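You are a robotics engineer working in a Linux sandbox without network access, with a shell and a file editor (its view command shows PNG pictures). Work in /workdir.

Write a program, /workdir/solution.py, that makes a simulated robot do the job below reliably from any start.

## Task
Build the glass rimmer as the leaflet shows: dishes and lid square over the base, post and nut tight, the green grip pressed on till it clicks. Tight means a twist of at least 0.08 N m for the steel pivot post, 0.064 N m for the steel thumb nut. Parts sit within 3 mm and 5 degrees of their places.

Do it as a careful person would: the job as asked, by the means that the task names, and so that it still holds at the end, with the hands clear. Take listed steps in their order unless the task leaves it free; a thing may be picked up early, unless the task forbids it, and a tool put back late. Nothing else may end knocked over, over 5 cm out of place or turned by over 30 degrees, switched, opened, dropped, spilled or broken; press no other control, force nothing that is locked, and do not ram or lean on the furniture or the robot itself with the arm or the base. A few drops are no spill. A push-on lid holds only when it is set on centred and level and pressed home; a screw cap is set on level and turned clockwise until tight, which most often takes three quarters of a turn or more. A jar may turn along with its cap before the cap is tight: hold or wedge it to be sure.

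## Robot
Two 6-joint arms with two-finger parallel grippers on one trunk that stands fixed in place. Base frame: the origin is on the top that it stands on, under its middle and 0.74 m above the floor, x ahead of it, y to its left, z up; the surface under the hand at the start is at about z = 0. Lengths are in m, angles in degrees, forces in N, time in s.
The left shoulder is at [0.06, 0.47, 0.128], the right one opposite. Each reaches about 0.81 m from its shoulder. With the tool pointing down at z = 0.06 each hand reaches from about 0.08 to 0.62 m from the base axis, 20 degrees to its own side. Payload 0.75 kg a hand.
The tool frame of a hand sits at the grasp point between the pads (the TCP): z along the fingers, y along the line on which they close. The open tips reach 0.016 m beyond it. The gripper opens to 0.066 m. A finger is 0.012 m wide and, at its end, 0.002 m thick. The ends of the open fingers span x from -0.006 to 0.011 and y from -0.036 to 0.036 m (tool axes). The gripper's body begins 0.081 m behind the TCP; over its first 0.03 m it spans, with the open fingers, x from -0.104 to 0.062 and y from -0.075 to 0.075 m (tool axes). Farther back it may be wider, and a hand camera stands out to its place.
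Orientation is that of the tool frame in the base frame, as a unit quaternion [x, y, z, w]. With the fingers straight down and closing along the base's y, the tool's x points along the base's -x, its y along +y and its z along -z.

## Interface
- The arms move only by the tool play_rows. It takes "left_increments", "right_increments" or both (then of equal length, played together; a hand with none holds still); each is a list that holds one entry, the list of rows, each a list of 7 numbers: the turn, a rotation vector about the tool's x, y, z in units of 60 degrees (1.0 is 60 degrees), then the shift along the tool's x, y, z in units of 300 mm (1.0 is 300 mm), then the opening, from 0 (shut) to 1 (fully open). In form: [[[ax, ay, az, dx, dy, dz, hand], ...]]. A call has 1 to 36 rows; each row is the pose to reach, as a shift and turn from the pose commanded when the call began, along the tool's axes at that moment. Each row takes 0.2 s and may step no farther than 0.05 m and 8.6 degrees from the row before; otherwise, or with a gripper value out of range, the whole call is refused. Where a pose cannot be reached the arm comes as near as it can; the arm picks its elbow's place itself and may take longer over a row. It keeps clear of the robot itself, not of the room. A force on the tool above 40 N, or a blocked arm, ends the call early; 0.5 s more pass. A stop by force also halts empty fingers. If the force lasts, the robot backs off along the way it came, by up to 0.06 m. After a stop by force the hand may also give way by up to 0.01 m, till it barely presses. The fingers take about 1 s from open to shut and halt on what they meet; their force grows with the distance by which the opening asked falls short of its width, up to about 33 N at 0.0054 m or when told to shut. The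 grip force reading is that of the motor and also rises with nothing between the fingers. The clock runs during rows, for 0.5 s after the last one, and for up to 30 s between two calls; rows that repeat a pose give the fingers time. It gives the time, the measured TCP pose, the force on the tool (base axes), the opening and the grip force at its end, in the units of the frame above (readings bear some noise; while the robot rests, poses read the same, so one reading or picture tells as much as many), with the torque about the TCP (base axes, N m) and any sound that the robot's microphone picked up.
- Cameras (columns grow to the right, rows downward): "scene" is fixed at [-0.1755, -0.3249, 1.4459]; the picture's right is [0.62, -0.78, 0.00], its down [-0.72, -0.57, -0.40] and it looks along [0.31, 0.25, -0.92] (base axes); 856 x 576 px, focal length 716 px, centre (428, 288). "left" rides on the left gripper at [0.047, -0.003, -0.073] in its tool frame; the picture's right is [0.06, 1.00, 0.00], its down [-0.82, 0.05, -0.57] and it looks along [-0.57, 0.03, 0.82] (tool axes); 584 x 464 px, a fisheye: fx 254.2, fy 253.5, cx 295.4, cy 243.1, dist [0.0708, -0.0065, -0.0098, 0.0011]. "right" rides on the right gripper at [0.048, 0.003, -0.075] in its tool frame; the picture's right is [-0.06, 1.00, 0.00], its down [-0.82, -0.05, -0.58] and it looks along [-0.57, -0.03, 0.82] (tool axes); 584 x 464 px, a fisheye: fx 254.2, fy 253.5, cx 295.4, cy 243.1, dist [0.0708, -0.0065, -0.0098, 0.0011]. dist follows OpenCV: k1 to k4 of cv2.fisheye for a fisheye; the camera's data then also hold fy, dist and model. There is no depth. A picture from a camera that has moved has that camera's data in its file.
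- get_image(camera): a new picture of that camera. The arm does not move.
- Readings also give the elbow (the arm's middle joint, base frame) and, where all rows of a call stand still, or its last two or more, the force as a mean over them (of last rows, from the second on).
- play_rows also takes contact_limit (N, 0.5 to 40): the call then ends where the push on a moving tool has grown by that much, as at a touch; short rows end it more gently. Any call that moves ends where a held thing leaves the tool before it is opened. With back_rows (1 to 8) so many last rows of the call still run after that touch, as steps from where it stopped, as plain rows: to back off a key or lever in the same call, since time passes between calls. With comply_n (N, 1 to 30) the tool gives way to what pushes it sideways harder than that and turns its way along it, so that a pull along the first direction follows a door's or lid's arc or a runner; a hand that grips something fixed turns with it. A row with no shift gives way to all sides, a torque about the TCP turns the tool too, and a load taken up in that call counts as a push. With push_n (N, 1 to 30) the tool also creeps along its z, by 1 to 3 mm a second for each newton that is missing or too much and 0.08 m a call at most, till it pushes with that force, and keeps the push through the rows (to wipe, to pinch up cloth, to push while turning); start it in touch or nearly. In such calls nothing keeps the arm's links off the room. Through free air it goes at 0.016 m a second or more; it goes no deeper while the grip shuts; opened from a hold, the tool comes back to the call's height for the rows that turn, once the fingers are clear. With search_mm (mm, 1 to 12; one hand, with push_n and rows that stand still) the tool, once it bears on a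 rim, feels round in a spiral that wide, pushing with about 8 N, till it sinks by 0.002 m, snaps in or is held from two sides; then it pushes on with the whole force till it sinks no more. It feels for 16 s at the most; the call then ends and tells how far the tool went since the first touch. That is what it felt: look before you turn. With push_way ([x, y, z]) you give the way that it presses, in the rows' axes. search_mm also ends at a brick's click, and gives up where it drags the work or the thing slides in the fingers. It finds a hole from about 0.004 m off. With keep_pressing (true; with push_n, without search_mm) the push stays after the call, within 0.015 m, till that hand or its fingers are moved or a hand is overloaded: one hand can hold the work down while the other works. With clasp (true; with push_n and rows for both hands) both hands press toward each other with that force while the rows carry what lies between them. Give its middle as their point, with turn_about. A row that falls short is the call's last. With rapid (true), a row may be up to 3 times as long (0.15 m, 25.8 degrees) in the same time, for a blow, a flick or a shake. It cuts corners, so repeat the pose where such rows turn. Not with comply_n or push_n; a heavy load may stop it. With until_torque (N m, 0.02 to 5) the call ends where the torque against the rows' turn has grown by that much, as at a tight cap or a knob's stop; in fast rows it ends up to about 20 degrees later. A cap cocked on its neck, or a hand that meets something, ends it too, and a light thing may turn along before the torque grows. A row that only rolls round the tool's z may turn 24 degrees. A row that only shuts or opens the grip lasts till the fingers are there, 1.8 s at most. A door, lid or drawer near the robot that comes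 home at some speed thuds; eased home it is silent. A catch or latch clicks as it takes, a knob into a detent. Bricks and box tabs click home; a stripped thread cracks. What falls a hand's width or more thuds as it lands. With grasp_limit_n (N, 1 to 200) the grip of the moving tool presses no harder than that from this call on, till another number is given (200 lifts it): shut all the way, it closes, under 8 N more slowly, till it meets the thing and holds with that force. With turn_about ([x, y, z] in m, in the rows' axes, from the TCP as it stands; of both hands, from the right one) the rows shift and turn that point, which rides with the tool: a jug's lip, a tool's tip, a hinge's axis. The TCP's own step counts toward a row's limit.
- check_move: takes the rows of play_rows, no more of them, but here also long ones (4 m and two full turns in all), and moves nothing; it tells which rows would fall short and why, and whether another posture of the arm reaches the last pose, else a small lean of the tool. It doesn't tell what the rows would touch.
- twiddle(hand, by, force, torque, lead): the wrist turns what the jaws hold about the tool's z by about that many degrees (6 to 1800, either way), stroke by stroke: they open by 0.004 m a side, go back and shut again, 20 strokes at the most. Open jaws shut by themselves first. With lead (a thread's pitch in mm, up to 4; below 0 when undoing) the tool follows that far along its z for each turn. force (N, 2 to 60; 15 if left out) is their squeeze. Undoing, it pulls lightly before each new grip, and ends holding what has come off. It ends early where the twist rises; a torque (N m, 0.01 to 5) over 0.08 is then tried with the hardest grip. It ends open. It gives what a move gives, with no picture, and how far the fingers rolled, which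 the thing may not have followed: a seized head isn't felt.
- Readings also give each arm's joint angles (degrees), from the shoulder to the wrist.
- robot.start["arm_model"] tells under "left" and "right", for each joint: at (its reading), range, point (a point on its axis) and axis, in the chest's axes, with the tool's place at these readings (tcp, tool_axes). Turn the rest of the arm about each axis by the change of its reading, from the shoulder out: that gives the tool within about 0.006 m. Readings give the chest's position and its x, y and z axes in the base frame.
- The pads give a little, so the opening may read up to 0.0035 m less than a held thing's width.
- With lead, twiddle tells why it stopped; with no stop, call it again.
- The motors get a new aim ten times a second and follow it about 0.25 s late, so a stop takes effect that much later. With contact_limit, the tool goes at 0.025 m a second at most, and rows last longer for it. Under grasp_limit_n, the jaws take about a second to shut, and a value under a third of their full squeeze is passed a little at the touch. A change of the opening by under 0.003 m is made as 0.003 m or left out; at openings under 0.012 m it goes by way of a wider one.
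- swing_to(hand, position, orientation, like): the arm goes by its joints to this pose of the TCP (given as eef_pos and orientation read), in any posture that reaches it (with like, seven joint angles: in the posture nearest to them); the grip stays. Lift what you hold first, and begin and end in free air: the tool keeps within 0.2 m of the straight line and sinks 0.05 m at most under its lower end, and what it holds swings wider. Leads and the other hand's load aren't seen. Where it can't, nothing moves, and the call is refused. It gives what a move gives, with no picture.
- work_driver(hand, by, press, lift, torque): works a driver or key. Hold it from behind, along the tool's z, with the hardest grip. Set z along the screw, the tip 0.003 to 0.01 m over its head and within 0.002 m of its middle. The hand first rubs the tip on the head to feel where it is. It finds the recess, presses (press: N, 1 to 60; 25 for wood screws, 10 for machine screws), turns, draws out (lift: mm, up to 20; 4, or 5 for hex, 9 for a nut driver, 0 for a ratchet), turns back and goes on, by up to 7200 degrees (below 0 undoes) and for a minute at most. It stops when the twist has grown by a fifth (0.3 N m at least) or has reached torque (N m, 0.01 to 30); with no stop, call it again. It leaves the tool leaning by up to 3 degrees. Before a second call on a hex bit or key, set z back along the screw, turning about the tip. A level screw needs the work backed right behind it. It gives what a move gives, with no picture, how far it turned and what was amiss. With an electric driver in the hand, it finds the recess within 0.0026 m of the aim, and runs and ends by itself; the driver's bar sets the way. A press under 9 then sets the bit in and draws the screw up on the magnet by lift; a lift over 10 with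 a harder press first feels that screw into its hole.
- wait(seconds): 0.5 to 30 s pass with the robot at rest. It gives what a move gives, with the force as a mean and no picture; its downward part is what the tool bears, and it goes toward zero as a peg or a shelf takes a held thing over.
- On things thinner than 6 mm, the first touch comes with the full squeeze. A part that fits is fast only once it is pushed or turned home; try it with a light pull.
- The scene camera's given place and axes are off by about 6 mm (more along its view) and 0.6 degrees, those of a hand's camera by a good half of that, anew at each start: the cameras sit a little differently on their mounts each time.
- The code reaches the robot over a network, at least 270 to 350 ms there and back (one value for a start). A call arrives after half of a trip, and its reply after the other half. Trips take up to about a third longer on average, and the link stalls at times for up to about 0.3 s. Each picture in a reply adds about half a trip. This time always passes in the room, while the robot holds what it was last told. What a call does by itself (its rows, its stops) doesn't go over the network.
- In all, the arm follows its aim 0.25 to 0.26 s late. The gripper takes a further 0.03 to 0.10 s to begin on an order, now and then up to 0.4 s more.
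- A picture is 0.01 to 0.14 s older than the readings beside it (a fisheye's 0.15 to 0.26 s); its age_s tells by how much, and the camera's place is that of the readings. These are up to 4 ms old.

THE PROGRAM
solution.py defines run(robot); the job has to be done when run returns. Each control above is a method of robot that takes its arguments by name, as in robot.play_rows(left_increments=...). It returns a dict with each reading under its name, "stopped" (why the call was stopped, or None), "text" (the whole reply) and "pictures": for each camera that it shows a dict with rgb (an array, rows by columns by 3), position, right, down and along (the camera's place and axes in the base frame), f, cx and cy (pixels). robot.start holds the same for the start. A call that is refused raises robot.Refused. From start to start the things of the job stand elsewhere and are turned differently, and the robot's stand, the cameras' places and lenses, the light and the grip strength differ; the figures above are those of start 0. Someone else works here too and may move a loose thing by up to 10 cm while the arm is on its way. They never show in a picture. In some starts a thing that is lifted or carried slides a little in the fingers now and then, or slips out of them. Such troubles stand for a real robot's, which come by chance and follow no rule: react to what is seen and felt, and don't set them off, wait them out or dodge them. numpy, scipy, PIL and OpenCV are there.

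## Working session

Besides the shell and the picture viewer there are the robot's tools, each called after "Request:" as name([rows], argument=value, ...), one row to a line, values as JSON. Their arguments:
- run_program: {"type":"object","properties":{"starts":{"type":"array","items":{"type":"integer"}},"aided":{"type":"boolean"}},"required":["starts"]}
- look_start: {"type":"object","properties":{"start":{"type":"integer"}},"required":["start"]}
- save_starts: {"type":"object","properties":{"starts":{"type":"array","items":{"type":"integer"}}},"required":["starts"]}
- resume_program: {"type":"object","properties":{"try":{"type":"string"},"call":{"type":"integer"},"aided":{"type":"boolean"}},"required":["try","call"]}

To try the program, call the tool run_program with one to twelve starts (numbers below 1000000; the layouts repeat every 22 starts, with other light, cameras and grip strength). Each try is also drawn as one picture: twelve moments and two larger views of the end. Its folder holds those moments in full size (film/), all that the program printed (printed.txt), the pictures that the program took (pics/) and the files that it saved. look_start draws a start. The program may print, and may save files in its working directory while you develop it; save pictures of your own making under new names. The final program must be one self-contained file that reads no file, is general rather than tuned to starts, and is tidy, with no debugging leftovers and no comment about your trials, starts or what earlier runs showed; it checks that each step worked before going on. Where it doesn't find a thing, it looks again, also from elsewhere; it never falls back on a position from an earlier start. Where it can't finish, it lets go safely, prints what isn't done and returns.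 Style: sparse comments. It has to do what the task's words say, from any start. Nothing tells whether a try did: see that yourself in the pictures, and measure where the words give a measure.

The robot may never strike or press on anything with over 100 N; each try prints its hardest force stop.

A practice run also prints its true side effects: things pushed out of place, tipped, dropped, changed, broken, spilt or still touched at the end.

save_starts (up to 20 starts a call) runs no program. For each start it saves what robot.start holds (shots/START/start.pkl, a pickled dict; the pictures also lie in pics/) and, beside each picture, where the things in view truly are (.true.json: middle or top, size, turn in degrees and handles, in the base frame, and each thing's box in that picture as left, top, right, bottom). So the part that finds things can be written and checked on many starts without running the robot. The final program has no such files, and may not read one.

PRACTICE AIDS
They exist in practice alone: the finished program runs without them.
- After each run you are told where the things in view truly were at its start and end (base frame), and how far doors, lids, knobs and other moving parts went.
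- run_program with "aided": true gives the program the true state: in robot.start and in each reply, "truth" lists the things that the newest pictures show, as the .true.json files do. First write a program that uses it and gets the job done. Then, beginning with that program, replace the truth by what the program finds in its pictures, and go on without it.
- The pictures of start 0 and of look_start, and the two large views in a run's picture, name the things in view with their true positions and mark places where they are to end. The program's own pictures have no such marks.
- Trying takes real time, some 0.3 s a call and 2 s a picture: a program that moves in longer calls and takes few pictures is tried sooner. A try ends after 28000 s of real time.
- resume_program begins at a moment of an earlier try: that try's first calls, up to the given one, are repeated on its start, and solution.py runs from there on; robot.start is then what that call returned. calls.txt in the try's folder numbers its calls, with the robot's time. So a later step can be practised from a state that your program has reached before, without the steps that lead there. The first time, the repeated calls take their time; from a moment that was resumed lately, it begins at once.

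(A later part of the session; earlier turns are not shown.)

```bash
cd /workdir && cat src/a_core.py src/b_vision.py src/c_shapes.py
```

```text
"""Builds the glass rimmer with two soft arms, guided by their hand cameras."""
from itertools import product

import numpy as np
import cv2
from scipy import ndimage
from scipy.spatial.distance import cdist
from scipy.spatial.transform import Rotation

EX, EY, EZ = np.eye(3)
DEG = np.pi / 180
AREA = (0.0, 0.62), (-0.62, 0.575)


class Trouble(Exception):
    pass


# ---------------------------------------------------------------- geometry

def rot(vec):
    return cv2.Rodrigues(np.asarray(vec, float))[0]


def rotvec(R):
    return Rotation.from_matrix(R).as_rotvec()


def frame(R=None, p=(0, 0, 0)):
    T = np.eye(4)
    if R is not None:
        T[:3, :3] = R
    T[:3, 3] = p
    return T


def inv(T):
    return frame(T[:3, :3].T, -T[:3, :3].T @ T[:3, 3])


def apply(T, points):
    return np.asarray(points, float) @ T[:3, :3].T + T[:3, 3]


def shifted(T, d):
    return frame(T[:3, :3], T[:3, 3] + d)


def turned(T, vec, about):
    R = rot(vec)
    return frame(R @ T[:3, :3], about + R @ (T[:3, 3] - about))


def norm(v):
    return float(np.linalg.norm(v))


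def unit(v):
    return np.asarray(v, float) / max(norm(v), 1e-12)


def wrap(a):
    return (a + np.pi) % (2 * np.pi) - np.pi


def heading(a):
    return np.array([np.cos(a), np.sin(a), 0.0])


def yaw_of(T):
    return float(np.arctan2(T[1, 0] - T[0, 1], T[0, 0] + T[1, 1]))


def hand_yaw(T):
    return float(np.arctan2(-T[0, 1], T[1, 1]))


def tilt_of(T):
    return float(np.arccos(np.clip(T[2, 2], -1, 1)))


def swing(a, b):
    """The shortest turn that takes direction a to direction b."""
    c = np.cross(a, b)
    return unit(c) * np.arctan2(norm(c), np.dot(a, b))


def upright(p, yaw=0.0):
    return frame(rot(EZ * yaw), p)


def down(p, yaw=0.0, pitch=0.0):
    """Tool pose with the fingers down; the camera looks, and pitch leans them, towards yaw."""
    return frame(rot(EZ * yaw) @ rot(EY * (np.pi - pitch)), p)


def gap(A, B):
    return np.r_[B[:3, 3] - A[:3, 3], rotvec(B[:3, :3] @ A[:3, :3].T)]


def nudged(T, step):
    return frame(rot(step[3:]) @ T[:3, :3], T[:3, 3] + step[:3])


def lever(offset):
    """Takes a small shift and turn at one point to those at another, so far off."""
    L = np.eye(6)
    L[:3, 3:] = np.cross(np.eye(3), offset).T
    return L


def doubts(across, up, tilt, turn):
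    return np.diag([across, across, up, tilt, tilt, turn]) ** 2


class Chain:
    """Kinematics of one arm."""

    JOINTS = [0, 1, 3, 4, 5, 6]

    def __init__(self, start, side):
        model = start["arm_model"][side]
        chest = frame(np.array(start["chest axes"]).T, start["chest position"])
        pick = lambda key: np.array(model[key], float)[self.JOINTS]
        self.zero = pick("at") * DEG
        self.limits = pick("range") * DEG
        self.points = apply(chest, pick("point"))
        self.axes = np.array([unit(chest[:3, :3] @ a) for a in pick("axis")])
        self.tool = chest @ frame(Rotation.from_matrix(np.array(model["tool_axes"]).T).as_matrix(), model["tcp"])
        self.spin = np.sign(self.axes[5] @ self.tool[:3, 2])

    def forward(self, q):
        R, t = np.eye(3), np.zeros(3)
        axes, points = np.empty((6, 3)), np.empty((6, 3))
        for i in range(6):
            axes[i], points[i] = R @ self.axes[i], R @ self.points[i] + t
            R = R @ rot(self.axes[i] * (q[i] - self.zero[i]))
            t = points[i] - R @ self.points[i]
        T = frame(R, t) @ self.tool
        return T, np.vstack([np.cross(axes, T[:3, 3] - points).T, axes.T])

    def inverse(self, T, q):
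        q = np.array(q, float)
        for _ in range(40):
            now, J = self.forward(q)
            e = gap(now, T)
            if np.abs(e).max() < 2e-6:
                return q
            step = np.linalg.solve(J.T @ J + 1e-6 * np.eye(6), J.T @ e)
            q += step * min(1.0, 0.5 / np.abs(step).max())
        return None


# ---------------------------------------------------------------- pictures

class Shot:
    """A fisheye picture. pose is the camera's place; hidden marks pixels that show no scene."""

    def __init__(self, picture):
        self.rgb = np.asarray(picture["rgb"])
        axes = np.array([picture[k] for k in ("right", "down", "along")], float).T
        self.pose = frame(Rotation.from_matrix(axes).as_matrix(), picture["position"])
        self.focal = np.array([picture["f"], picture.get("fy", picture["f"])], float)
        self.centre = np.array([picture["cx"], picture["cy"]], float) - 0.5
        self.dist = np.array(picture["dist"], float) if picture.get("model") == "fisheye" else None
        self.size = np.array(self.rgb.shape[1::-1])
        self.tone = np.sqrt(self.rgb.astype(np.float32) + 6) * 16
        self.hidden = np.zeros(self.rgb.shape[:2], np.uint8)
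        self.layers = {}

    def bend(self, angle):
        a2, k = angle * angle, self.dist
        return angle * (1 + a2 * (k[0] + a2 * (k[1] + a2 * (k[2] + a2 * k[3]))))

    def pixels(self, local):
        if self.dist is None:
            return local[..., :2] / np.maximum(local[..., 2:], 1e-6) * self.focal + self.centre
        r = np.maximum(np.hypot(local[..., 0], local[..., 1]), 1e-9)
        angle = np.minimum(np.arctan2(r, local[..., 2]), 1.5)
        return local[..., :2] * (self.bend(angle) / r)[..., None] * self.focal + self.centre

    def project(self, points):
        return self.pixels(apply(inv(self.pose), points))

    def rays(self, uv):
        m = (np.asarray(uv, float) - self.centre) / self.focal
        r = np.maximum(np.hypot(m[..., 0], m[..., 1]), 1e-9)
        table = np.linspace(0, 1.5, 600)
        angle = np.arctan(r) if self.dist is None else np.interp(r, self.bend(table), table)
        local = np.concatenate([m * (np.sin(angle) / r)[..., None], np.cos(angle)[..., None]], -1)
        return local @ self.pose[:3, :3].T

    def on_level(self, uv, z):
        d, eye = self.rays(uv), self.pose[:3, 3]
        return eye + d * ((z - eye[2]) / np.minimum(d[..., 2], -1e-3))[..., None]

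    def sees(self, uv):
        ij = np.rint(uv).astype(int)
        inside = ((ij >= 2) & (ij < self.size - 2)).all(-1)
        ij = np.clip(ij, 0, self.size - 1)
        return inside & (self.hidden[ij[..., 1], ij[..., 0]] == 0)

    def smooth(self, sigma):
        if sigma not in self.layers:
            self.layers[sigma] = cv2.GaussianBlur(self.tone, (0, 0), sigma)
        return self.layers[sigma]


def sample(image, uv):
    uv = np.asarray(uv, np.float32)
    flat = uv.reshape(-1, 2)
    padded = np.zeros(((len(flat) // 1024 + 1) * 1024, 2), np.float32)
    padded[:len(flat)] = flat
    out = cv2.remap(image, padded.reshape(-1, 1024, 2), None, cv2.INTER_LINEAR, borderMode=cv2.BORDER_REPLICATE)
    return out.reshape(len(padded), -1)[:len(flat)].reshape(uv.shape[:-1] + image.shape[2:])


class Shape:
    """Edges of a part, and the tubes that can hide them, in its own frame."""

    def __init__(self):
        self.edges = np.zeros((0, 7))
        self.rods = []
        self.fillets = []
        self.tubes = []
        self.lug = None

    def add(self, points, tangents, weight):
        rows = np.c_[points, np.broadcast_to(tangents, points.shape), np.full(len(points), weight)]
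        self.edges = np.vstack([self.edges, rows])
        return self

    def circle(self, x, radius, z, n, weight=1.0, arc=(-180, 180), y=0.0):
        a = (arc[0] + (np.arange(n) + 0.5) / n * (arc[1] - arc[0])) * DEG
        c, s = np.cos(a), np.sin(a)
        return self.add(np.c_[x + radius * c, y + radius * s, np.full(n, z)], np.c_[-s, c, 0 * a], weight)

    def line(self, a, b, n, weight=1.0):
        a, b = np.array(a, float), np.array(b, float)
        return self.add(a + (np.arange(n)[:, None] + 0.5) / n * (b - a), unit(b - a), weight)

    def tube(self, x, inner, outer, low, high, n=0, weight=1.0):
        self.tubes.append((x, inner, outer, low, high))
        if n:
            self.rods.append((x, outer, low, high, n, weight))
        return self

    def join(self, other, T):
        """Takes in another shape that stands upright on this one's x axis."""
        x, _, z = T[:3, 3]
        self.add(apply(T, other.edges[:, :3]), other.edges[:, 3:6] @ T[:3, :3].T, other.edges[:, 6])
        self.rods += [(at + x, radius, low + z, high + z, *rest) for at, radius, low, high, *rest in other.rods]
        self.tubes += [(at + x, inner, outer, low + z, high + z) for at, inner, outer, low, high in other.tubes]

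    def with_lug(self):
        self.lug = Shape()
        self.lug.edges = self.edges[(self.edges[:, 0] > 0.062) & (self.edges[:, 2] > 0.001)]
        return self

    def balls(self, size=0.011):
        """Spheres (x, y, z, radius) that stand in for the shape when keeping clear of it."""
        rows = []
        for x, _, outer, low, high in self.tubes:
            if outer > 0.03:
                z = max((low + high) / 2, high - size)
                rows += [(*(heading(a) * (outer - size) + EZ * z), size) for a in np.arange(0, 2 * np.pi, 32 * size)]
            else:
                n = int((high - low) / (2 * outer)) + 1
                rows += [(x, 0, low + (k + 0.5) / n * (high - low), outer) for k in range(n)]
        return np.array(rows)

    def hides(self, points, eye, margin=-0.0004):
        d = eye - points
        dz = np.where(np.abs(d[:, 2]) < 1e-9, 1e-9, d[:, 2])
        flat = np.maximum((d[:, :2] ** 2).sum(1), 1e-12)
        out = np.zeros(len(points), bool)
        for x, inner, outer, low, high in self.tubes:
            ta, tb = (low - margin - points[:, 2]) / dz, (high + margin - points[:, 2]) / dz
            t0, t1 = np.maximum(np.minimum(ta, tb), 0), np.minimum(np.maximum(ta, tb), 1)
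            p = points[:, :2] - (x, 0)
            radius = lambda t: np.hypot(*(p + d[:, :2] * t[:, None]).T)
            nearest = radius(np.minimum(np.maximum(-(p * d[:, :2]).sum(1) / flat, t0), t1))
            farthest = np.maximum(radius(t0), radius(t1))
            out |= (t1 > t0) & (nearest < outer + margin) & (farthest > inner - margin if inner else True)
        return out

    def outline(self, eye):
        rows = [self.edges]
        for x, radius, low, high, n, weight in self.rods:
            dx, dy = eye[0] - x, eye[1]
            half = np.arccos(min(1.0, radius / max(np.hypot(dx, dy), 1e-9)))
            for a in np.arctan2(dy, dx) + np.array([half, -half]):
                block = np.tile([x + radius * np.cos(a), radius * np.sin(a), 0, 0, 0, 1, weight * (half > 0.5)], (n, 1))
                block[:, 2] = low + (np.arange(n) + 0.5) / n * (high - low)
                rows.append(block)
        for middle, radius, low, high in self.fillets:
            block = middle.edges.copy()
            out, view = block[:, :3] * (1, 1, 0) / norm(block[0, :2]), eye - block[:, :3]
            slope = np.arctan(-(view * out).sum(1) / view[:, 2])
            rise = np.clip(slope, low * DEG, high * DEG)
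            block[:, :3] += radius * (np.cos(rise)[:, None] * out + np.sin(rise)[:, None] * EZ)
            block[rise != slope, 6] *= 0.3 * max(0, unit(eye - EZ * 0.03)[2])
            rows.append(block)
        return np.vstack(rows)


def visible_edges(shot, shape, T, blockers=()):
    """Rows of the shape's edges that the camera can see, with their pixels and normals there."""
    eye = shot.pose[:3, 3]
    local_eye = apply(inv(T), eye)
    rows = shape.outline(local_eye)
    world = apply(T, rows[:, :3])
    uv = shot.project(world)
    along = shot.project(world + rows[:, 3:6] @ T[:3, :3].T * 1e-4) - uv
    normal = along[:, ::-1] * (1, -1) / np.maximum(np.linalg.norm(along, axis=1), 1e-12)[:, None]
    keep = (rows[:, 6] > 0) & shot.sees(uv) & ~shape.hides(rows[:, :3], local_eye)
    for other, pose in blockers:
        keep &= ~other.hides(apply(inv(pose), world), apply(inv(pose), eye), 0.001)
    return keep, rows, uv, normal


def edge_peaks(shot, uv, normal, reach):
    """Along each normal, in half pixels: where edges lie, and how far each one is trusted."""
    steps = np.arange(-reach - 1, reach + 1.01, 0.5)
    across = uv[:, None] + steps[None, :, None] * normal[:, None]
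    side = (normal[:, ::-1] * (1, -1))[:, None]
    image = shot.smooth(0.6)
    colour = (sample(image, across) + sample(image, across + side) + sample(image, across - side)) / 3
    strength = np.linalg.norm(colour[:, 2:] - colour[:, :-2], axis=2) * shot.sees(across)[:, 1:-1]
    a, b, c = strength[:, :-2], strength[:, 1:-1], strength[:, 2:]
    peak = (b > a) & (b >= c) & (a > 0) & (c > 0)
    place = steps[2:-2] + 0.25 * (a - c) / np.minimum(a - 2 * b + c, -1e-6) * peak
    return place, peak * (0.6 * b ** 2 / (b ** 2 + 25) + 0.4 * b / (b + 20))


class Fit:
    """A fitted pose, the share of edges that agree with it, and how strongly they pin it."""

    def __init__(self, pose, score=0.0, seen=0.0, information=None, pull=None):
        self.pose, self.score, self.seen, self.information, self.pull = pose, score, seen, information, pull
        self.worth, self.sure = -1.0, False


def refine(shot, shape, T, doubt, prior, blockers=(), scatter=0.0, blurs=(1.2, 0.8)):
    """Moves the pose till the shape's edges lie on the picture's, from many starts so many pixels apart."""
    keep, rows, uv, normal = visible_edges(shot, shape, T, blockers)
    if keep.sum() < 16:
        return Fit(T)
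    weight, uv, normal, world = rows[keep, 6], uv[keep], normal[keep], apply(T, rows[keep, :3])
    slope = ((shot.project(world[:, None] + np.eye(3) * 1e-5) - uv[:, None]) * normal[:, None]).sum(2) / 1e-5
    J = np.c_[slope, np.cross(world - T[:3, 3], slope)]
    outer = (J[:, :, None] * J[:, None]).reshape(-1, 36)
    stiffness, home, reach = np.linalg.inv(doubt), gap(T, prior), 5 + int(4 * scatter)
    place, trust = edge_peaks(shot, uv, normal, reach)
    x = np.zeros((150 if scatter else 1, 6))
    if scatter:
        spread = np.linalg.cholesky(np.linalg.inv(stiffness / 2 + J.T @ J / len(J) / scatter ** 2))
        x[1:] = np.random.default_rng(0).normal(size=x[1:].shape) @ spread.T
    each = np.arange(len(J))
    for blur in blurs:
        merit = trust[:, None] * np.exp(-0.5 * ((place[:, None] - np.arange(-reach, reach + 0.1, 0.5)[:, None]) / blur) ** 2)
        nearest = merit.argmax(2)
        for _ in range(4):
            now = x @ J.T
            k = nearest[each, np.clip(np.rint(2 * (now + reach)).astype(int), 0, 4 * reach)]
            miss = place[each, k] - now
            w = weight * trust[each, k] * np.exp(-0.5 * (miss / blur) ** 2)
            information, pull = (w @ outer).reshape(-1, 6, 6), (w * miss) @ J
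            step = np.linalg.solve(information + stiffness, (pull + (home - x) @ stiffness)[..., None])[..., 0]
            x += step
    worth = w.sum(1) / weight.sum() - 0.002 * (((home - x) @ stiffness) * (home - x)).sum(1)
    i = worth.argmax()
    unmasked = (~shape.hides(rows[:, :3], apply(inv(T), shot.pose[:3, 3])) & (rows[:, 6] > 0)).sum()
    fit = Fit(nudged(T, x[i]), w[i].sum() / weight.sum(), min(1.0, len(J) / unmasked), information[i], pull[i] - information[i] @ step[i])
    fit.worth = worth[i]
    return fit


def sweep(shot, shape, T, moves, sigma, blockers=()):
    """Edge support for each move (shift and turn) of the pose."""
    keep, rows, uv, normal = visible_edges(shot, shape, T, blockers)
    turning = moves[:, 3:].any()
    rows = rows if turning else rows[keep]
    if len(rows) < 8:
        return np.zeros(len(moves))
    turns = (Rotation.from_rotvec(moves[:, 3:]).as_matrix() @ T[:3, :3]).transpose(0, 2, 1)
    world = T[:3, 3] + moves[:, None, :3] + rows[:, :3] @ turns
    at, n = shot.project(world), normal[keep]
    if turning:
        n = (shot.project(world + rows[:, 3:6] @ turns * 1e-4) - at)[..., ::-1] * (1, -1)
        n /= np.maximum(np.linalg.norm(n, axis=2, keepdims=True), 1e-12)
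    return edge_support(shot, at, n, sigma) @ rows[:, 6] / rows[:, 6].sum()


def edge_support(shot, uv, normal, sigma):
    image = shot.smooth(sigma)
    step = lambda d: np.linalg.norm(sample(image, uv + d * sigma) - sample(image, uv - d * sigma), axis=-1)
    strength = np.maximum(step(normal) - 1.5 * step(normal[..., ::-1] * (1, -1)), 0)
    return strength / (strength + 15) * shot.sees(uv)


def closure(shot, shape, T, blockers=()):
    """Edge support in the outline's weakest direction. A strip between two straight edges has none."""
    keep, rows, uv, normal = visible_edges(shot, shape, T, blockers)
    angle = np.arctan2(normal[keep, 1], normal[keep, 0])
    weight = np.cos(angle - np.arange(8)[:, None] * np.pi / 8) ** 16 * rows[keep, 6]
    return float((weight @ edge_support(shot, uv[keep], normal[keep], 1) / (weight.sum(1) + 1e-9)).min())


def lug_support(shot, shape, T):
    """Edge support on the lug or ring that stands out from a round part. A hidden one has none."""
    keep, rows, uv, normal = visible_edges(shot, shape, T)
    lug = (rows[:, 0] > 0.068) & ~shape.hides(rows[:, :3], apply(inv(T), shot.pose[:3, 3]))
    return float(edge_support(shot, uv[keep & lug], normal[keep & lug], 1).sum() / max((keep & lug).sum(), 0.6 * lug.sum(), 1))


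def lattice(*ranges):
    axes = [np.linspace(-r, r, 2 * int(round(r / s)) + 1) for r, s in ranges]
    return np.stack(np.meshgrid(*axes, indexing="ij"), -1).reshape(-1, len(ranges))


# ---------------------------------------------------------------- the gripper and the parts

FULL = 0.066
TIP = np.array([0.003, 0, 0.016])
BLADE = [(-0.002, 0, 0.016), (0.008, 0, 0.016), (0.008, 0.002, 0.016), (-0.027, 0.007, -0.053),
         (0.0185, 0.0052, -0.039), (0.0185, 0.026, -0.039)]
KNUCKLE = [(x, y, z) for y in (0.006, 0.027) for x, z in ((0.0215, -0.041), (0.026, -0.046), (0.026, -0.056), (0.0185, -0.039))]
CARRIAGE = [(x, y, z) for x in (-0.024, 0.021) for y in (0.007, 0.027) for z in (-0.051, -0.08)]


def finger_shape(width):
    s = Shape()
    for side in (1, -1):
        at = lambda x, y, z: (x, side * (y + width / 2), z)
        s.line(at(-0.00254, 0.0002, 0.014), at(-0.02403, 0.00621, -0.045), 24)
        s.line(at(0.00846, 0.00267, 0.014), at(0.01244, 0.01156, -0.006), 16)
        s.line(at(-0.001, 0, 0.016), at(0.007, 0, 0.016), 8)
    return s


def gripper_mask(shot, tool, width):
    mask = np.zeros(shot.rgb.shape[:2], np.uint8)
    pieces = [(np.array(p) + (0, width / 2, 0)) * (1, side, 1) for p in (BLADE, KNUCKLE, CARRIAGE) for side in (1, -1)]
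    t = np.linspace(0, 1, 9)[:, None, None, None]
    for p in pieces:
        uv = shot.project(apply(tool, (p[:, None] * t + p[None] * (1 - t)).reshape(-1, 3)))
        cv2.fillConvexPoly(mask, cv2.convexHull(np.rint(uv).astype(np.int32)), 1)
    v, u = np.indices(mask.shape)
    mask[(np.hypot(u - shot.centre[0], v - shot.centre[1]) > 290) | (v > shot.centre[1] + 175)] = 1
    return cv2.dilate(mask, cv2.getStructuringElement(cv2.MORPH_ELLIPSE, (7, 7)))


RIM, ARM_LENGTH, EYE = 0.06, 0.082, 0.0145
PIVOT = np.array([ARM_LENGTH, 0, 0])


def ring_shape(x, radius, height, arc=180, rods=0):
    """A ring that fits the post. Its bore is chamfered."""
    s = Shape().tube(x, 0.0076, radius, 0.001, height - 0.001, rods).tube(x, 0.0086, radius, 0, height)
    for z, inward in ((0, 0.001), (height, -0.001)):
        s.circle(x, radius, z + 0.2 * inward, 28, 1.3, (-arc, arc))
        s.circle(x, 0.0076, z + inward, 14, 0.6).circle(x, 0.0086, z, 14, 0.6)
    return s


def eye_shape(height):
    s = ring_shape(ARM_LENGTH, EYE, height, 138).tube(0.065, 0, 0.0088, 0, height)
    for z in (0, height):
        for y in (-0.009, 0.009):
            s.line((RIM, y, z), (0.07, y, z), 4)
    return s


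def dish_shape():
    s = eye_shape(0.01).tube(0, 0.057, RIM, 0, 0.022, 4).tube(0, 0, RIM, 0, 0.003)
    return s.circle(0, RIM, 0.022, 90).circle(0, 0.0572, 0.022, 50, 0.6).circle(0, 0.0596, 0, 70, 1, (12, 348))


def lid_shape():
    s = eye_shape(0.007).tube(0, 0, RIM, 0, 0.004).tube(0, 0, 0.0108, 0.004, 0.016, 3, 0.5)
    s.tube(0, 0, 0.0048, 0.016, 0.025, 3, 0.5).circle(0, 0.0042, 0.026, 8, 0.5)
    s.circle(0, 0.0108, 0.016, 16, 0.5).circle(0, 0.0108, 0.004, 16, 0.5)
    return s.circle(0, RIM, 0.004, 90, 1, (12, 348)).circle(0, RIM, 0.0003, 70, 1, (12, 348))


def base_shape():
    s = Shape().circle(0, RIM, 0.026, 90).circle(0, 0.0573, 0.026, 40, 0.5).circle(0, 0.0595, 0, 70, 1, (24, 336))
    s.circle(0, 0.0569, 0.0074, 40, 0.4)
    half, end, corner = 0.019, 0.1, 0.015
    for z in (0, 0.006):
        for side in (-1, 1):
            s.line((RIM, side * half, z), (end - corner, side * half, z), 8)
            s.circle(end - corner, corner, z, 7, 1, (0, 90 * side), side * (half - corner))
        s.line((end, corner - half, z), (end, half - corner, z), 3)
    s.tube(0.081, 0, 0.0185, 0, 0.006).tube(0.068, 0, 0.0185, 0, 0.006)
    s.tube(ARM_LENGTH, 0, 0.004, 0.006, 0.0168, 4).circle(ARM_LENGTH, 0.0035, 0.0173, 10)
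    return s.tube(0, 0.0573, RIM, 0, 0.026, 4).tube(0, 0, RIM, 0, 0.006)


def post_shape():
    s = Shape().tube(0, 0, 0.012, 0, 0.019, 4, 0.5).circle(0, 0.0119, 0, 20, 0.5).circle(0, 0.012, 0.019, 30)
    s.tube(0, 0, 0.007, 0.02, 0.0917, 14, 0.6).circle(0, 0.007, 0.02, 12).circle(0, 0.007, 0.0917, 20)
    s.tube(0, 0, 0.004, 0.093, 0.1056, 4).circle(0, 0.004, 0.1056, 12, 0.6)
    return s.circle(0, 0.0063, 0.093, 14, 0.6).circle(0, 0.003, 0.107, 10, 0.6)


def sponge_shape():
    s = Shape().tube(0, 0.026, 0.052, 0, 0.017, 3).circle(0, 0.052, 0.017, 70).circle(0, 0.0518, 0, 70)
    return s.circle(0, 0.026, 0.017, 35).circle(0, 0.026, 0, 35, 0.5)


def nut_shape():
    s = Shape().tube(0, 0.0042, 0.0147, 0.006, 0.017, 3, 0.6).tube(0, 0.0042, 0.009, 0, 0.006)
    s.circle(0, 0.0147, 0.017, 36).circle(0, 0.0147, 0.006, 36, 0.6).circle(0, 0.009, 0.004, 16, 0.5)
    return s.circle(0, 0.009, 0, 24, 0.8).circle(0, 0.0042, 0.017, 18).circle(0, 0.0042, 0, 18)


def grip_shape():
    s = Shape().tube(0, 0, 0.014, 0.0034, 0.016, 4).tube(0, 0, 0.011, 0, 0.0195)
    s.fillets = [(Shape().circle(0, 0.01, 0.016, 40), 0.004, 0, 90), (Shape().circle(0, 0.014, 0.0034, 36, 0.8), 0, -50, 0)]
    s.circle(0, 0.014, 0.0034, 12, 0).circle(0, 0.0125, 0.02, 12, 0)
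    return s.circle(0, 0.011, 0, 24, 0.7).circle(0, 0.0052, 0, 14)


# Ranges of log(red / green), log(green / blue) and brightness against the surroundings.
COLOURS = {"black": ((-0.2, 0.2), (-0.4, 0.2), (0, 1.15)), "white": ((-0.15, 0.15), (-0.2, 0.2), (0.8, 9)),
           "pink": ((0.25, 0.72), (-0.45, 0.08), (0.4, 9)), "red": ((0.68, 3), (-0.4, 0.5), (0.1, 9)),
           "yellow": ((-0.1, 0.25), (0.27, 3), (0.4, 9)), "green": ((-3, -0.1), (0.25, 3), (0.1, 9)),
           "brass": ((0.08, 0.7), (0.2, 3), (0.1, 9)), "steel": ((-0.2, 0.2), (-0.35, 0.22), (0.2, 9))}


class Part:
    """A part's measures and what is known of its place. Its frame lies at the middle of its underside."""

    def __init__(self, name, shape, radius, height, core, seat):
        self.name, self.shape, self.radius, self.height, self.seat = name, shape, radius, height, seat
        self.colour, self.kind = name.split()
        self.core = Shape().circle(0, *core, 24).edges[:, :3]
        self.eyed, self.small, self.soft = self.kind in ("base", "dish", "lid"), radius < 0.03, self.kind == "sponge"
        self.balls, self.beads = shape.balls(), shape.balls(0.002)
        self.middle = EZ * (0.018 if self.kind == "post" else height / 2 if self.small else height)
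        self.pose = self.hold = None
        self.lost, self.fitted, self.done, self.seen = True, False, False, False
        if self.eyed:
            shape.with_lug()


def rimmer_parts():
    """The parts in the leaflet's order, each with the height at which it sits in the end."""
    dish = lambda colour, seat: Part(f"{colour} dish", dish_shape(), RIM, 0.022, (0.04, 0.002), seat)
    spacer = lambda seat: Part("brass spacer", ring_shape(0, 0.013, 0.012, rods=3), 0.013, 0.012, (0.0103, 0.007), seat)
    return [Part("black base", base_shape(), RIM, 0.026, (0.04, 0.004), 0),
            Part("steel post", post_shape(), 0.012, 0.107, (0.0095, 0.019), 0.0075),
            Part("yellow sponge", sponge_shape(), 0.052, 0.017, (0.039, 0.01), 0.006),
            dish("white", 0.026), spacer(0.036), dish("pink", 0.048), spacer(0.058), dish("red", 0.07), spacer(0.08),
            Part("black lid", lid_shape(), RIM, 0.004, (0.04, 0.002), 0.092),
            Part("steel nut", nut_shape(), 0.0147, 0.017, (0.009, 0.015), 0.101),
            Part("green grip", grip_shape(), 0.0137, 0.02, (0.008, 0.01), 0.108)]
```

```bash
cd /workdir && cat src/e_map.py src/h_hands.py src/z_run.py
```

```text
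# ---------------------------------------------------------------- where things are

class Map:
    """A Kalman filter over the errors of both arms and the poses of the parts."""

    PASSING = np.array([0.1, 0.1, 0.15, 0.25, 0.25, 0.25]) * DEG

    def __init__(self, arms, parts):
        self.arms, self.parts = arms, parts
        for i, arm in enumerate(arms):
            arm.slot = np.arange(19) + 19 * i
        for i, part in enumerate(parts):
            part.slot = np.arange(6) + 19 * len(arms) + 6 * i
        doubt = np.r_[np.array([1.3, 1.2, 1, 2.5, 2, 2.8]) * DEG, [0.03] * 4, self.PASSING, [0.3 * DEG] * 3]
        self.P = np.diag(np.r_[np.tile(doubt, len(arms)), np.ones(6 * len(parts))] ** 2)
        self.last = {a.side: a.q for a in arms}

    def fit_mount(self, arm, picture):
        """Finds how the camera sits on the hand from the outline of the open fingers."""
        shot, shape = Shot(picture), finger_shape(arm.width)
        shot.pose = inv(arm.reading) @ shot.pose
        moves = np.pad(lattice((0.012, 0.0015), (0.009, 0.0015), (0.015, 0.0015)), ((0, 0), (0, 3)))
        rough = frame(None, moves[sweep(shot, shape, np.eye(4), moves, 2).argmax(), :3])
        fit = search(shot, shape, rough, np.diag([0.003] * 3 + [0.004] * 3) ** 2)
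        arm.mount = inv(fit.pose) @ shot.pose
        return fit.score > 0.75

    def shoot(self, arm):
        shot = Shot(arm.picture())
        kept = 0.98 * np.exp(-norm(arm.q - self.last[arm.side]) / (120 * DEG))
        self.last[arm.side], i = arm.q, arm.slot[10:16]
        arm.errors[10:] *= kept
        self.P[i] *= kept
        self.P[:, i] *= kept
        self.P[i, i] += (1 - kept ** 2) * self.PASSING ** 2
        shot.arm, shot.pose = arm, arm.tool() @ arm.mount
        shot.hidden = gripper_mask(shot, arm.tool(), arm.width)
        if arm.held:
            arm.held.pose = arm.tool() @ arm.held.hold
        return shot

    def put(self, part, pose, doubt, fitted=False):
        """Starts a part's estimate afresh. A fitted part rides with the base, and its doubt is relative to that."""
        self.carry(part, pose)
        part.lost, part.fitted = False, fitted
        self.P[part.slot], self.P[:, part.slot] = 0, 0
        self.loosen(part, doubt)

    def carry(self, part, pose):
        for other in self.parts:
            if other.fitted and part is self.parts[0]:
                other.pose = pose @ inv(part.pose) @ other.pose
        part.pose = pose

    def loosen(self, part, doubt):
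        self.P[np.ix_(part.slot, part.slot)] += doubt

    def link(self, arm, part):
        """How each unknown moves the part as the arm's camera sees it."""
        point, base = part.pose[:3, 3], self.parts[0]
        T, J = arm.chain.forward(arm.true_joints(arm.q))
        mount = np.vstack([np.cross(T[:3, :3].T, T[:3, 3] - apply(T, TIP)).T, T[:3, :3]])
        H = np.zeros((6, len(self.P)))
        H[:, arm.slot] = -lever(point - T[:3, 3]) @ np.c_[J @ arm.influence(arm.q), mount]
        H[:, part.slot] = np.eye(6)
        if part.fitted:
            H[:, base.slot] = lever(point - base.pose[:3, 3])
        return H

    def doubt(self, arm, part):
        H = self.link(arm, part)
        return 1.5 * H @ self.P @ H.T + doubts(0.001, 0.001, DEG, DEG)

    def own_doubt(self, part):
        return 1.5 * self.P[np.ix_(part.slot, part.slot)] * part.fitted + doubts(0.0005, 0.0005, 0.3 * DEG, 0.3 * DEG)

    def absorb(self, shot, part, fit):
        """Takes in a fit of the part. Edges are never quite true, least of all for a small thing's distance."""
        H = self.link(shot.arm, part)
        ray = fit.pose[:3, 3] - shot.pose[:3, 3]
        size = max(part.radius, 0.3 * part.height)
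        floor = np.diag([0.0002] * 3 + [0.0035 * norm(ray) / size] * 3) ** 2
        floor[:3, :3] += np.outer(ray, ray) * (0.4 * norm(ray) / (size * shot.focal[0])) ** 2
        soften = np.linalg.inv(np.eye(6) + fit.information @ floor)
        information = soften @ fit.information
        evidence = soften @ (fit.information @ gap(part.pose, fit.pose) + fit.pull)
        gain = self.P @ H.T @ np.linalg.inv(np.eye(6) + information @ H @ self.P @ H.T)
        self.P = self.P - gain @ information @ H @ self.P
        self.P = (self.P + self.P.T) / 2
        self.shift(gain @ evidence)
        shot.pose = shot.arm.tool() @ shot.arm.mount
        if shot.arm.held:
            shot.arm.held.pose = shot.arm.tool() @ shot.arm.held.hold

    def shift(self, step):
        for arm in self.arms:
            d = step[arm.slot]
            arm.errors += d[:16]
            arm.mount = turned(arm.mount, d[16:], TIP)
        for part in self.parts:
            if part.pose is not None:
                self.carry(part, nudged(part.pose, step[part.slot]))


# ---------------------------------------------------------------- looking, taking and setting down

# Hand places (y mirrored for the right arm) and headings from which the cameras cover the table.
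STATIONS = [((0.27, 0.06, 0.18), 0), ((0.17, 0.19, 0.17), 15), ((0.36, 0.28, 0.18), -100), ((0.38, 0.3, 0.18), 20),
            ((0.35, 0.35, 0.18), 140), ((0.26, 0.2, 0.18), 160), ((0.42, 0.08, 0.18), -20), ((0.24, 0.08, 0.18), -120)]
NUDGE = doubts(0.008, 0, 0, 9 * DEG)
SLIDES = [(0.001, 0.0004, 0.001, 0.01, 0.02, 0.02), (0.004, 0.001, 0.004, 0.04, 0.15, 0.1), (0.004, 0.001, 0.015, 0.04, 0.15, 0.1)]


def joined(parts):
    if len(parts) == 1:
        return parts[0].shape
    whole = Shape()
    for part in parts:
        whole.join(part.shape, inv(parts[0].pose) @ part.pose)
    return whole.with_lug()


def swivel(part, angle):
    """The doubt of a dish or the lid that may have swung round the post by so much."""
    turn = lever(-part.pose[:3, :3] @ PIVOT)[:, 5:] * angle * part.eyed
    return turn @ turn.T


class Hands:
    """What both arms can do with a loose part."""

    def __init__(self, robot):
        self.robot = robot
        self.arms = [Arm(robot, side) for side in ("left", "right")]
        self.parts = rimmer_parts()
        self.base, self.post, self.lid, self.grip = (self.parts[i] for i in (0, 1, 9, 11))
        self.map, self.plan = Map(self.arms, self.parts), Planner(self.arms, self.parts)
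        self.propping, self.rounds = None, 0

    def go(self, arm, goal):
        for T in self.plan.route(arm, goal):
            d = gap(arm.tool(), T)
            if norm(d[:3]) > 0.004 or norm(d[3:]) > 2 * DEG:
                arm.move(T, 0.2 if norm(d[:2]) > 0.05 else 0.1)

    def park(self, arm):
        if norm(gap(arm.tool(), self.plan.hub(arm))[:3]) > 0.03:
            self.go(arm, self.plan.hub(arm))

    def travel(self, arm, goal):
        for other in self.arms:
            if other not in (arm, self.propping):
                self.park(other)
        self.go(arm, goal)

    def blockers(self, part, ignore=()):
        close = lambda p: part.lost or norm((p.pose - part.pose)[:2, 3]) < 0.16
        return [(p.shape, p.pose) for p in self.parts if p is not part and p not in ignore and not p.lost and close(p)]

    def track(self, shot, part, alone=False):
        """Corrects the map by the part's outline, the base's with all that is on it. False if it isn't near its place."""
        members = [part] + [p for p in self.parts if p.fitted and part is self.base and not alone]
        blockers, doubt = self.blockers(part, members), self.map.doubt(shot.arm, part)
        fit = search(shot, joined(members), part.pose, doubt, blockers)
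        if fit.seen < 0.05 and shot.arm.held:
            return True
        if fit.score < GOOD and any([self.has_swung(shot, p) for p in members[:0:-1] if p.eyed]):
            fit = search(shot, joined(members), part.pose, doubt, blockers)
        if fit.score < GOOD or fit.worth < fit.score - 0.03:
            wider = search(shot, joined(members), part.pose, doubt + NUDGE, blockers)
            if wider.score > max(FAIR + 0.02, fit.score + 0.05) and wider.seen > 0.25:
                self.map.loosen(part, NUDGE)
                fit = wider
        if fit.score < (FAINT if fit.worth > fit.score - 0.012 else FAIR):
            return False
        if len(members) == 1:
            self.map.absorb(shot, part, fit)
        else:
            self.track_each(shot, members, inv(shot.pose) @ fit.pose @ inv(part.pose))
        return True

    def has_swung(self, shot, part):
        """Whether a dish or the lid has swung round the post. If so, notes how far."""
        blockers, doubt = self.blockers(part), self.map.doubt(shot.arm, part)
        swung = lambda angle: turned(part.pose, EZ * angle, apply(part.pose, PIVOT))
        old = search(shot, part.shape, part.pose, doubt, blockers, 1)
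        if old.score > FAIR or old.seen < 0.25:
            return False
        guess = likeliest(shot, part.shape, [swung(a) for a in np.arange(-60, 61) * 1.5 * DEG], blockers)
        new = search(shot, part.shape, guess, doubt, blockers, 1)
        if new.score < max(GOOD, old.score + 0.12) or new.seen < 0.25 or not has_colour(shot, part, new.pose):
            return False
        self.map.put(part, guess, doubts(0.0003, 0.0005, 0.2 * DEG, 0.2 * DEG) + swivel(part, 2 * DEG), fitted=True)
        return True

    def track_each(self, shot, members, to_camera):
        for part, seen in [(p, to_camera @ p.pose) for p in members]:
            fit = search(shot, part.shape, shot.pose @ seen, self.map.own_doubt(part), self.blockers(part), 1)
            part.seen = fit.score > FAIR or has_colour(shot, part, fit.pose)
            if fit.score > FAIR and part.kind != "spacer":
                self.map.absorb(shot, part, fit)

    def refit(self, shot):
        """Finds how the held part lies in the fingers, in which it may have slid."""
        part, tool = shot.arm.held, shot.arm.tool()
        axes = lever(part.pose[:3, 3] - apply(tool, TIP)) @ np.kron(np.eye(2), tool[:3, :3])
        shows = np.repeat([1, 0.1 if part.shape.fillets else 1], 3)
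        fits = [search(shot, part.shape, part.pose, axes @ np.diag(np.square(shows * slide)) @ axes.T, self.blockers(part))
                for slide in SLIDES[:2 + (part is self.post)]]
        fit = max(fits, key=lambda f: f.score - 0.04 * fits.index(f))
        if fit.score > FAIR:
            part.pose, part.hold = fit.pose, inv(tool) @ fit.pose
        elif fit.score < 0.25 or not has_colour(shot, part, part.pose):
            self.lose(shot.arm)

    def look(self, arm, part=None, refit=True):
        """Takes a picture, and follows what is held and that part in it."""
        shot = self.map.shoot(arm)
        if arm.held and arm.width < 0.0005:
            self.lose(arm)
        if arm.held and refit and not arm.held.soft:
            self.refit(shot)
        if part and not self.track(shot, part):
            part.lost = part is self.base
            raise Trouble(f"the {part.name} isn't where it was")
        return shot

    def note(self, shot, part, fit):
        """Enters a newly recognised part in the map."""
        at, axis = fit.pose[:3, 3], fit.pose[:3, 2]
        settled = lambda way: turned(fit.pose, swing(axis, unit(way)), apply(fit.pose, part.middle))
        if part is self.base:
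            self.map.put(part, upright(at * (1, 1, 0), yaw_of(fit.pose)), doubts(0.03, 0.0002, 0.002, 0.3))
        elif part.small and abs(axis[2]) > 0.98:
            self.map.put(part, settled(axis * EZ), doubts(0.03, 0.004, 0.5 * DEG, 0.5 * DEG))
        elif part.small and part is not self.post and abs(axis[2]) < (0.5 if part is self.grip else 0.2):
            self.map.put(part, settled(axis * (1, 1, 0)), doubts(0.03, 0.004, 0.5 * DEG, 6 * DEG))
        else:
            self.map.put(part, fit.pose, doubts(0.03, 0.004, (6 if part.small else 3) * DEG, 6 * DEG))
        self.map.absorb(shot, part, fit)
        for other in self.parts:
            if other.small and not (other.lost or other.fitted or part.small):
                other.lost = apart(placed(other.pose, other.balls), placed(part.pose, part.balls)) < -0.015

    def scan(self, shot):
        """Searches a picture for all parts whose places aren't known: on the table, and fallen on the rimmer."""
        begun = any(p.fitted for p in self.parts)
        if self.base.lost and begun:
            self.scan_rimmer(shot)
        for small in (False, True):
            parts = [p for p in self.parts[begun:] if p.small == small]
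            self.scan_level(shot, parts, 0.008, lambda uv: not self.taken(shot, uv, small))
            if self.base.done:
                top = [p for p in self.parts if p.eyed and (p.fitted or p is self.base)][-1]
                ground = top.seat + (0.003 if small else top.height)
                near = lambda point, reach: norm((point - top.pose[:3, 3])[:2]) < reach
                parts = [p for p in parts if p is not self.base and p.pose is not None and (self.rounds or near(p.pose[:3, 3], 0.16))]
                reach = RIM if small and top is not self.lid else 0.11
                self.scan_level(shot, parts, ground, lambda uv: near(shot.on_level(uv, ground + 0.01), reach))
        if self.post.lost and (self.rounds or self.post.pose is not None):
            for fit in [f for f in fallen(shot, self.post, ()) if f.score > FAIR + 0.02][:1]:
                self.note(shot, self.post, fit)

    def scan_level(self, shot, parts, ground, open_to):
        parts = [p for p in parts if p.lost]
        if not parts:
            return
        small = parts[0].small
        sizes = (ground + 0.012, (0.012, 0.0145), 0.001, 0.0015) if small else (ground + 0.018, (0.052, 0.056, 0.06), 0.002, 0.002)
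        for uv in round_spots(shot, *sizes):
            wanted = {p.name: p for p in parts if p.lost}
            if wanted and open_to(uv):
                rivals = {self.base.name: self.base, self.lid.name: self.lid} if not small else {}
                fits = [(fit.worth, fit, p) for p in {**rivals, **wanted}.values()
                        for fit in recognise(shot, p, uv, 0 if p is self.base else ground)[:1]]
                _, fit, part = max(fits, key=lambda f: f[0], default=(0, None, None))
                if part in wanted.values() and fit.sure and room(placed(fit.pose, part.balls)) > -0.02:
                    self.note(shot, part, fit)

    def scan_rimmer(self, shot):
        members = [self.base] + [p for p in self.parts if p.fitted]
        whole, top = joined(members), max(p.seat + p.height for p in members if p.eyed)
        guesses = [upright(shot.on_level(uv, top) - EZ * top, yaw_of(self.base.pose))
                   for uv in round_spots(shot, top, (RIM,), 0.002, 0.002)[:4]]
        fits = [search(shot, whole, T, doubts(0.004, 0.002, DEG, 1), self.blockers(self.base, members)) for T in guesses + [self.base.pose]]
        fits = [fit for fit in fits if fit.score > FAIR + 0.02 and fit.seen > 0.35 and lug_support(shot, whole, fit.pose) > 0.25]
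        if fits:
            pose = max(fits, key=lambda f: f.worth).pose
            self.map.put(self.base, upright(pose[:3, 3] * (1, 1, 0), yaw_of(pose)), doubts(0.01, 0.0002, 0.002, 0.1))
            self.base.lost = not self.track(shot, self.base)

    def taken(self, shot, uv, small):
        """Whether a known part explains that pixel. The lettering in a dish is searched only as a last resort."""
        known = [p for p in self.parts if not p.lost]
        balls = [placed(p.pose, p.beads if self.rounds else p.balls) for p in known if small]
        balls += [placed(p.pose, np.array([(0, 0, 0.01, 0.035)])) for p in known if not (p.small or self.rounds)]
        balls = np.vstack(balls + [np.zeros(4)])
        miss = np.linalg.norm(np.cross(balls[:, :3] - shot.pose[:3, 3], shot.rays(uv)), axis=1)
        return (miss < balls[:, 3] + 0.005 * small).any()

    def survey(self, arm, station):
        (x, y, z), yaw = station
        arm.open(FULL)
        views = [down((x, y * arm.sign, z - 0.02 * (self.rounds % 2)), (yaw + turn) * DEG * arm.sign)
                 for turn in ((0, 30, -30)[self.rounds % 3], 0, -20, 20)]
        self.travel(arm, next(T for T in views if arm.solve(T, margin=8 * DEG) is not None))
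        shot = self.map.shoot(arm)
        for part in self.parts:
            if not (part.lost or part.small or part.fitted) and norm((part.pose - shot.pose)[:2, 3]) < 0.2:
                self.track(shot, part)
        self.scan(shot)

    def find(self, part):
        """Looks from one station after another, beginning near where the part was last seen."""
        last = HOME if part.pose is None else part.pose
        distance = lambda arm, station: norm(np.multiply(station[0][:2], (1, arm.sign)) - last[:2, 3])
        for arm, station in sorted(product([a for a in self.arms if not a.held], STATIONS), key=lambda option: distance(*option)):
            if not part.lost:
                return
            self.survey(arm, station)
        if part.lost:
            self.rounds += 1
            raise Trouble(f"the {part.name} is nowhere to be seen")

    def look_afresh(self):
        """Forgets the loose parts, in case one has been mistaken, and looks over the whole table."""
        for part in self.parts:
            part.lost |= not (part.done or part.fitted)
        for arm, station in product(self.arms[::-1], STATIONS[:6]):
            self.survey(arm, station)

    def inspect(self, part):
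        """Makes sure from close by where and how the part lies, and searches for it if it is gone."""
        for _ in range(4):
            self.find(part)
            shot, fit = self.study(part)
            if fit:
                self.note(shot, part, fit)
                if part is self.grip:
                    self.tell_ends(shot, part)
                return
            part.lost = True
            self.scan(shot)
        raise Trouble(f"the {part.name} can't be made out")

    def study(self, part):
        """The last close picture and the part's fit in it. What doesn't plainly lie flat is seen from more sides."""
        (arm, T), shots, fits = self.plan.viewpoint(part), [], []
        for turn in (0, np.pi, np.pi / 2):
            shot, more = self.close_up(*self.plan.viewpoint(part, hand_yaw(T) + turn, [arm]) if turn else (arm, T), part)
            plain = lambda fit: tilt_of(fit.pose) < 11 * DEG and (fit.score > 0.6 or part.kind != "nut")
            if more and more[0].sure and (not part.small or plain(more[0]) and not any(f.sure for f in fits)):
                return shot, more[0]
            shots.append(shot)
            fits += more
            if turn and (not fits or any(f.sure for f in fits)):
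                break
        again = lambda picture, fit: search(picture, part.shape, fit.pose, doubts(0.002, 0.002, 4 * DEG, 4 * DEG), self.blockers(part), 1)
        views = [[again(picture, fit) for picture in shots] for fit in fits if fit.sure]
        merit = lambda view: np.mean([fit.score for fit in view])
        return shot, max(views, key=merit)[-1] if views and max(map(merit, views)) > FAIR - 0.02 else None

    def tell_ends(self, shot, part):
        """The grip looks much the same either way up, but for the hole in its underside."""
        facing = lambda: unit(shot.pose[:3, 3] - apply(part.pose, part.middle)) @ part.pose[:3, 2]
        if abs(facing()) < 0.45:
            arm, T = self.plan.end_view(part)
            self.travel(arm, T)
            shot = self.look(arm, part)
        if (hollowness(shot, part, part.pose) > 0.2) != (facing() < 0):
            self.map.put(part, part.pose @ turned(np.eye(4), EX * np.pi, part.middle), self.map.own_doubt(part) + doubts(0.003, 0.002, 0, 0))
            self.track(shot, part)

    def close_up(self, arm, T, part):
        arm.open(FULL)
        self.travel(arm, T)
        shot = self.map.shoot(arm)
        if part is self.post and tilt_of(part.pose) > 1:
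            return shot, [fit for fit in fallen(shot, part, self.blockers(part)) if norm((fit.pose - part.pose)[:2, 3]) < 0.12]
        uv, ground = shot.project(apply(part.pose, part.middle)), lowest(part, part.pose)
        radii, step = ((0.012, 0.0145), 0.001) if part.small else ((part.radius,), 0.002)
        level = apply(part.pose, part.middle)[2]
        off = lambda spot: norm(shot.on_level(spot, level) - shot.on_level(uv, level))
        for spot in [s for s in round_spots(shot, level, radii, step, 0.002) if off(s) < 0.02][:1] + [uv]:
            fits = recognise(shot, part, spot, ground, self.blockers(part), True)
            if fits and fits[0].sure:
                break
        return shot, fits

    def align(self, arm, aim, mark, within=0.001, point=(0, 0, 0)):
        """Takes the tool to a pose that depends on what the camera sees, till it is there."""
        for _ in range(4):
            if norm(gap(arm.tool(), aim())[:3]) > 0.005:
                arm.move(aim(), 0.05)
            arm.settle(aim(), within, point=point)
            self.look(arm, mark)
            miss = apply(aim(), point) - apply(arm.tool(), point)
            if norm(miss[:2]) < 1.4 * within and abs(miss[2]) < 0.002:
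                return

    def take(self, arm, part, way, mark=None):
        mark = mark or part
        arm.open(max(way.opening, 0.04))
        self.travel(arm, way.tool(part.pose, 0.05))
        self.look(arm, mark)
        arm.open(way.opening)
        arm.move(way.tool(part.pose, 0.02), 0.06)
        self.look(arm, mark)
        self.align(arm, lambda: way.tool(part.pose), mark)
        arm.shut(6 if part.soft else 200)
        if not way.thickness - (0.012 if part.soft else 0.005) < arm.width < way.thickness + 0.002:
            raise Trouble(f"the fingers missed the {part.name}")
        part.fitted = False
        arm.held, part.hold = part, inv(arm.tool()) @ part.pose
        part.hold[1, 3] -= apply(part.hold, way.point)[1]

    def pick(self, part):
        """Lifts the part. If it can't be taken the way it is to be fitted, it is first set down elsewhere."""
        for _ in range(5):
            arm, way = self.plan.grasp(part)
            self.take(arm, part, way)
            self.look(arm)
            arm.rise(0.03, 0.04)
            self.look(arm)
            if way.direct:
                return arm
            self.set_down(arm)
            self.inspect(part)
        raise Trouble(f"the {part.name} won't lie so that it can be taken")

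    def set_down(self, arm):
        T, = cheapest(self.plan.rests(arm, arm.held, arm.held.hold), f"no place to set the {arm.held.name} down")
        self.travel(arm, shifted(T, EZ * 0.025))
        self.look(arm)
        T = shifted(arm.tool(), -EZ * lowest(arm.held, arm.held.pose))
        arm.push(T, 0.03)
        arm.push(shifted(T, EZ * max(-0.003, T[2, 3] - arm.tool()[2, 3])))
        self.let_go(arm, 0.018)
        self.withdraw(arm)

    def let_go(self, arm, slack):
        part, arm.held = arm.held, None
        self.map.put(part, arm.tool() @ part.hold, doubts(0.002, 0.002, 0.02, 0.04))
        arm.open(arm.width + slack)

    def withdraw(self, arm, by=0.04):
        arm.move(arm.tool() @ frame(None, (0, 0, -by)), 0.06)

    def forget(self, arm):
        part, arm.held = arm.held, None
        part.pose, part.lost = arm.tool() @ part.hold, True
        return part

    def lose(self, arm):
        raise Trouble(f"the {self.forget(arm).name} is no longer in the fingers")


def run(robot):
    job = Job(robot)
    try:
        job.build()
        print("The rimmer is built.")
    except Trouble:
        print("Not done:", ", ".join([p.name for p in job.parts if not p.done] + ["squaring the dishes and the lid"]))
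    try:
        job.attempt(job.recover)
    except Trouble:
        print("The hands couldn't be drawn clear.")
```

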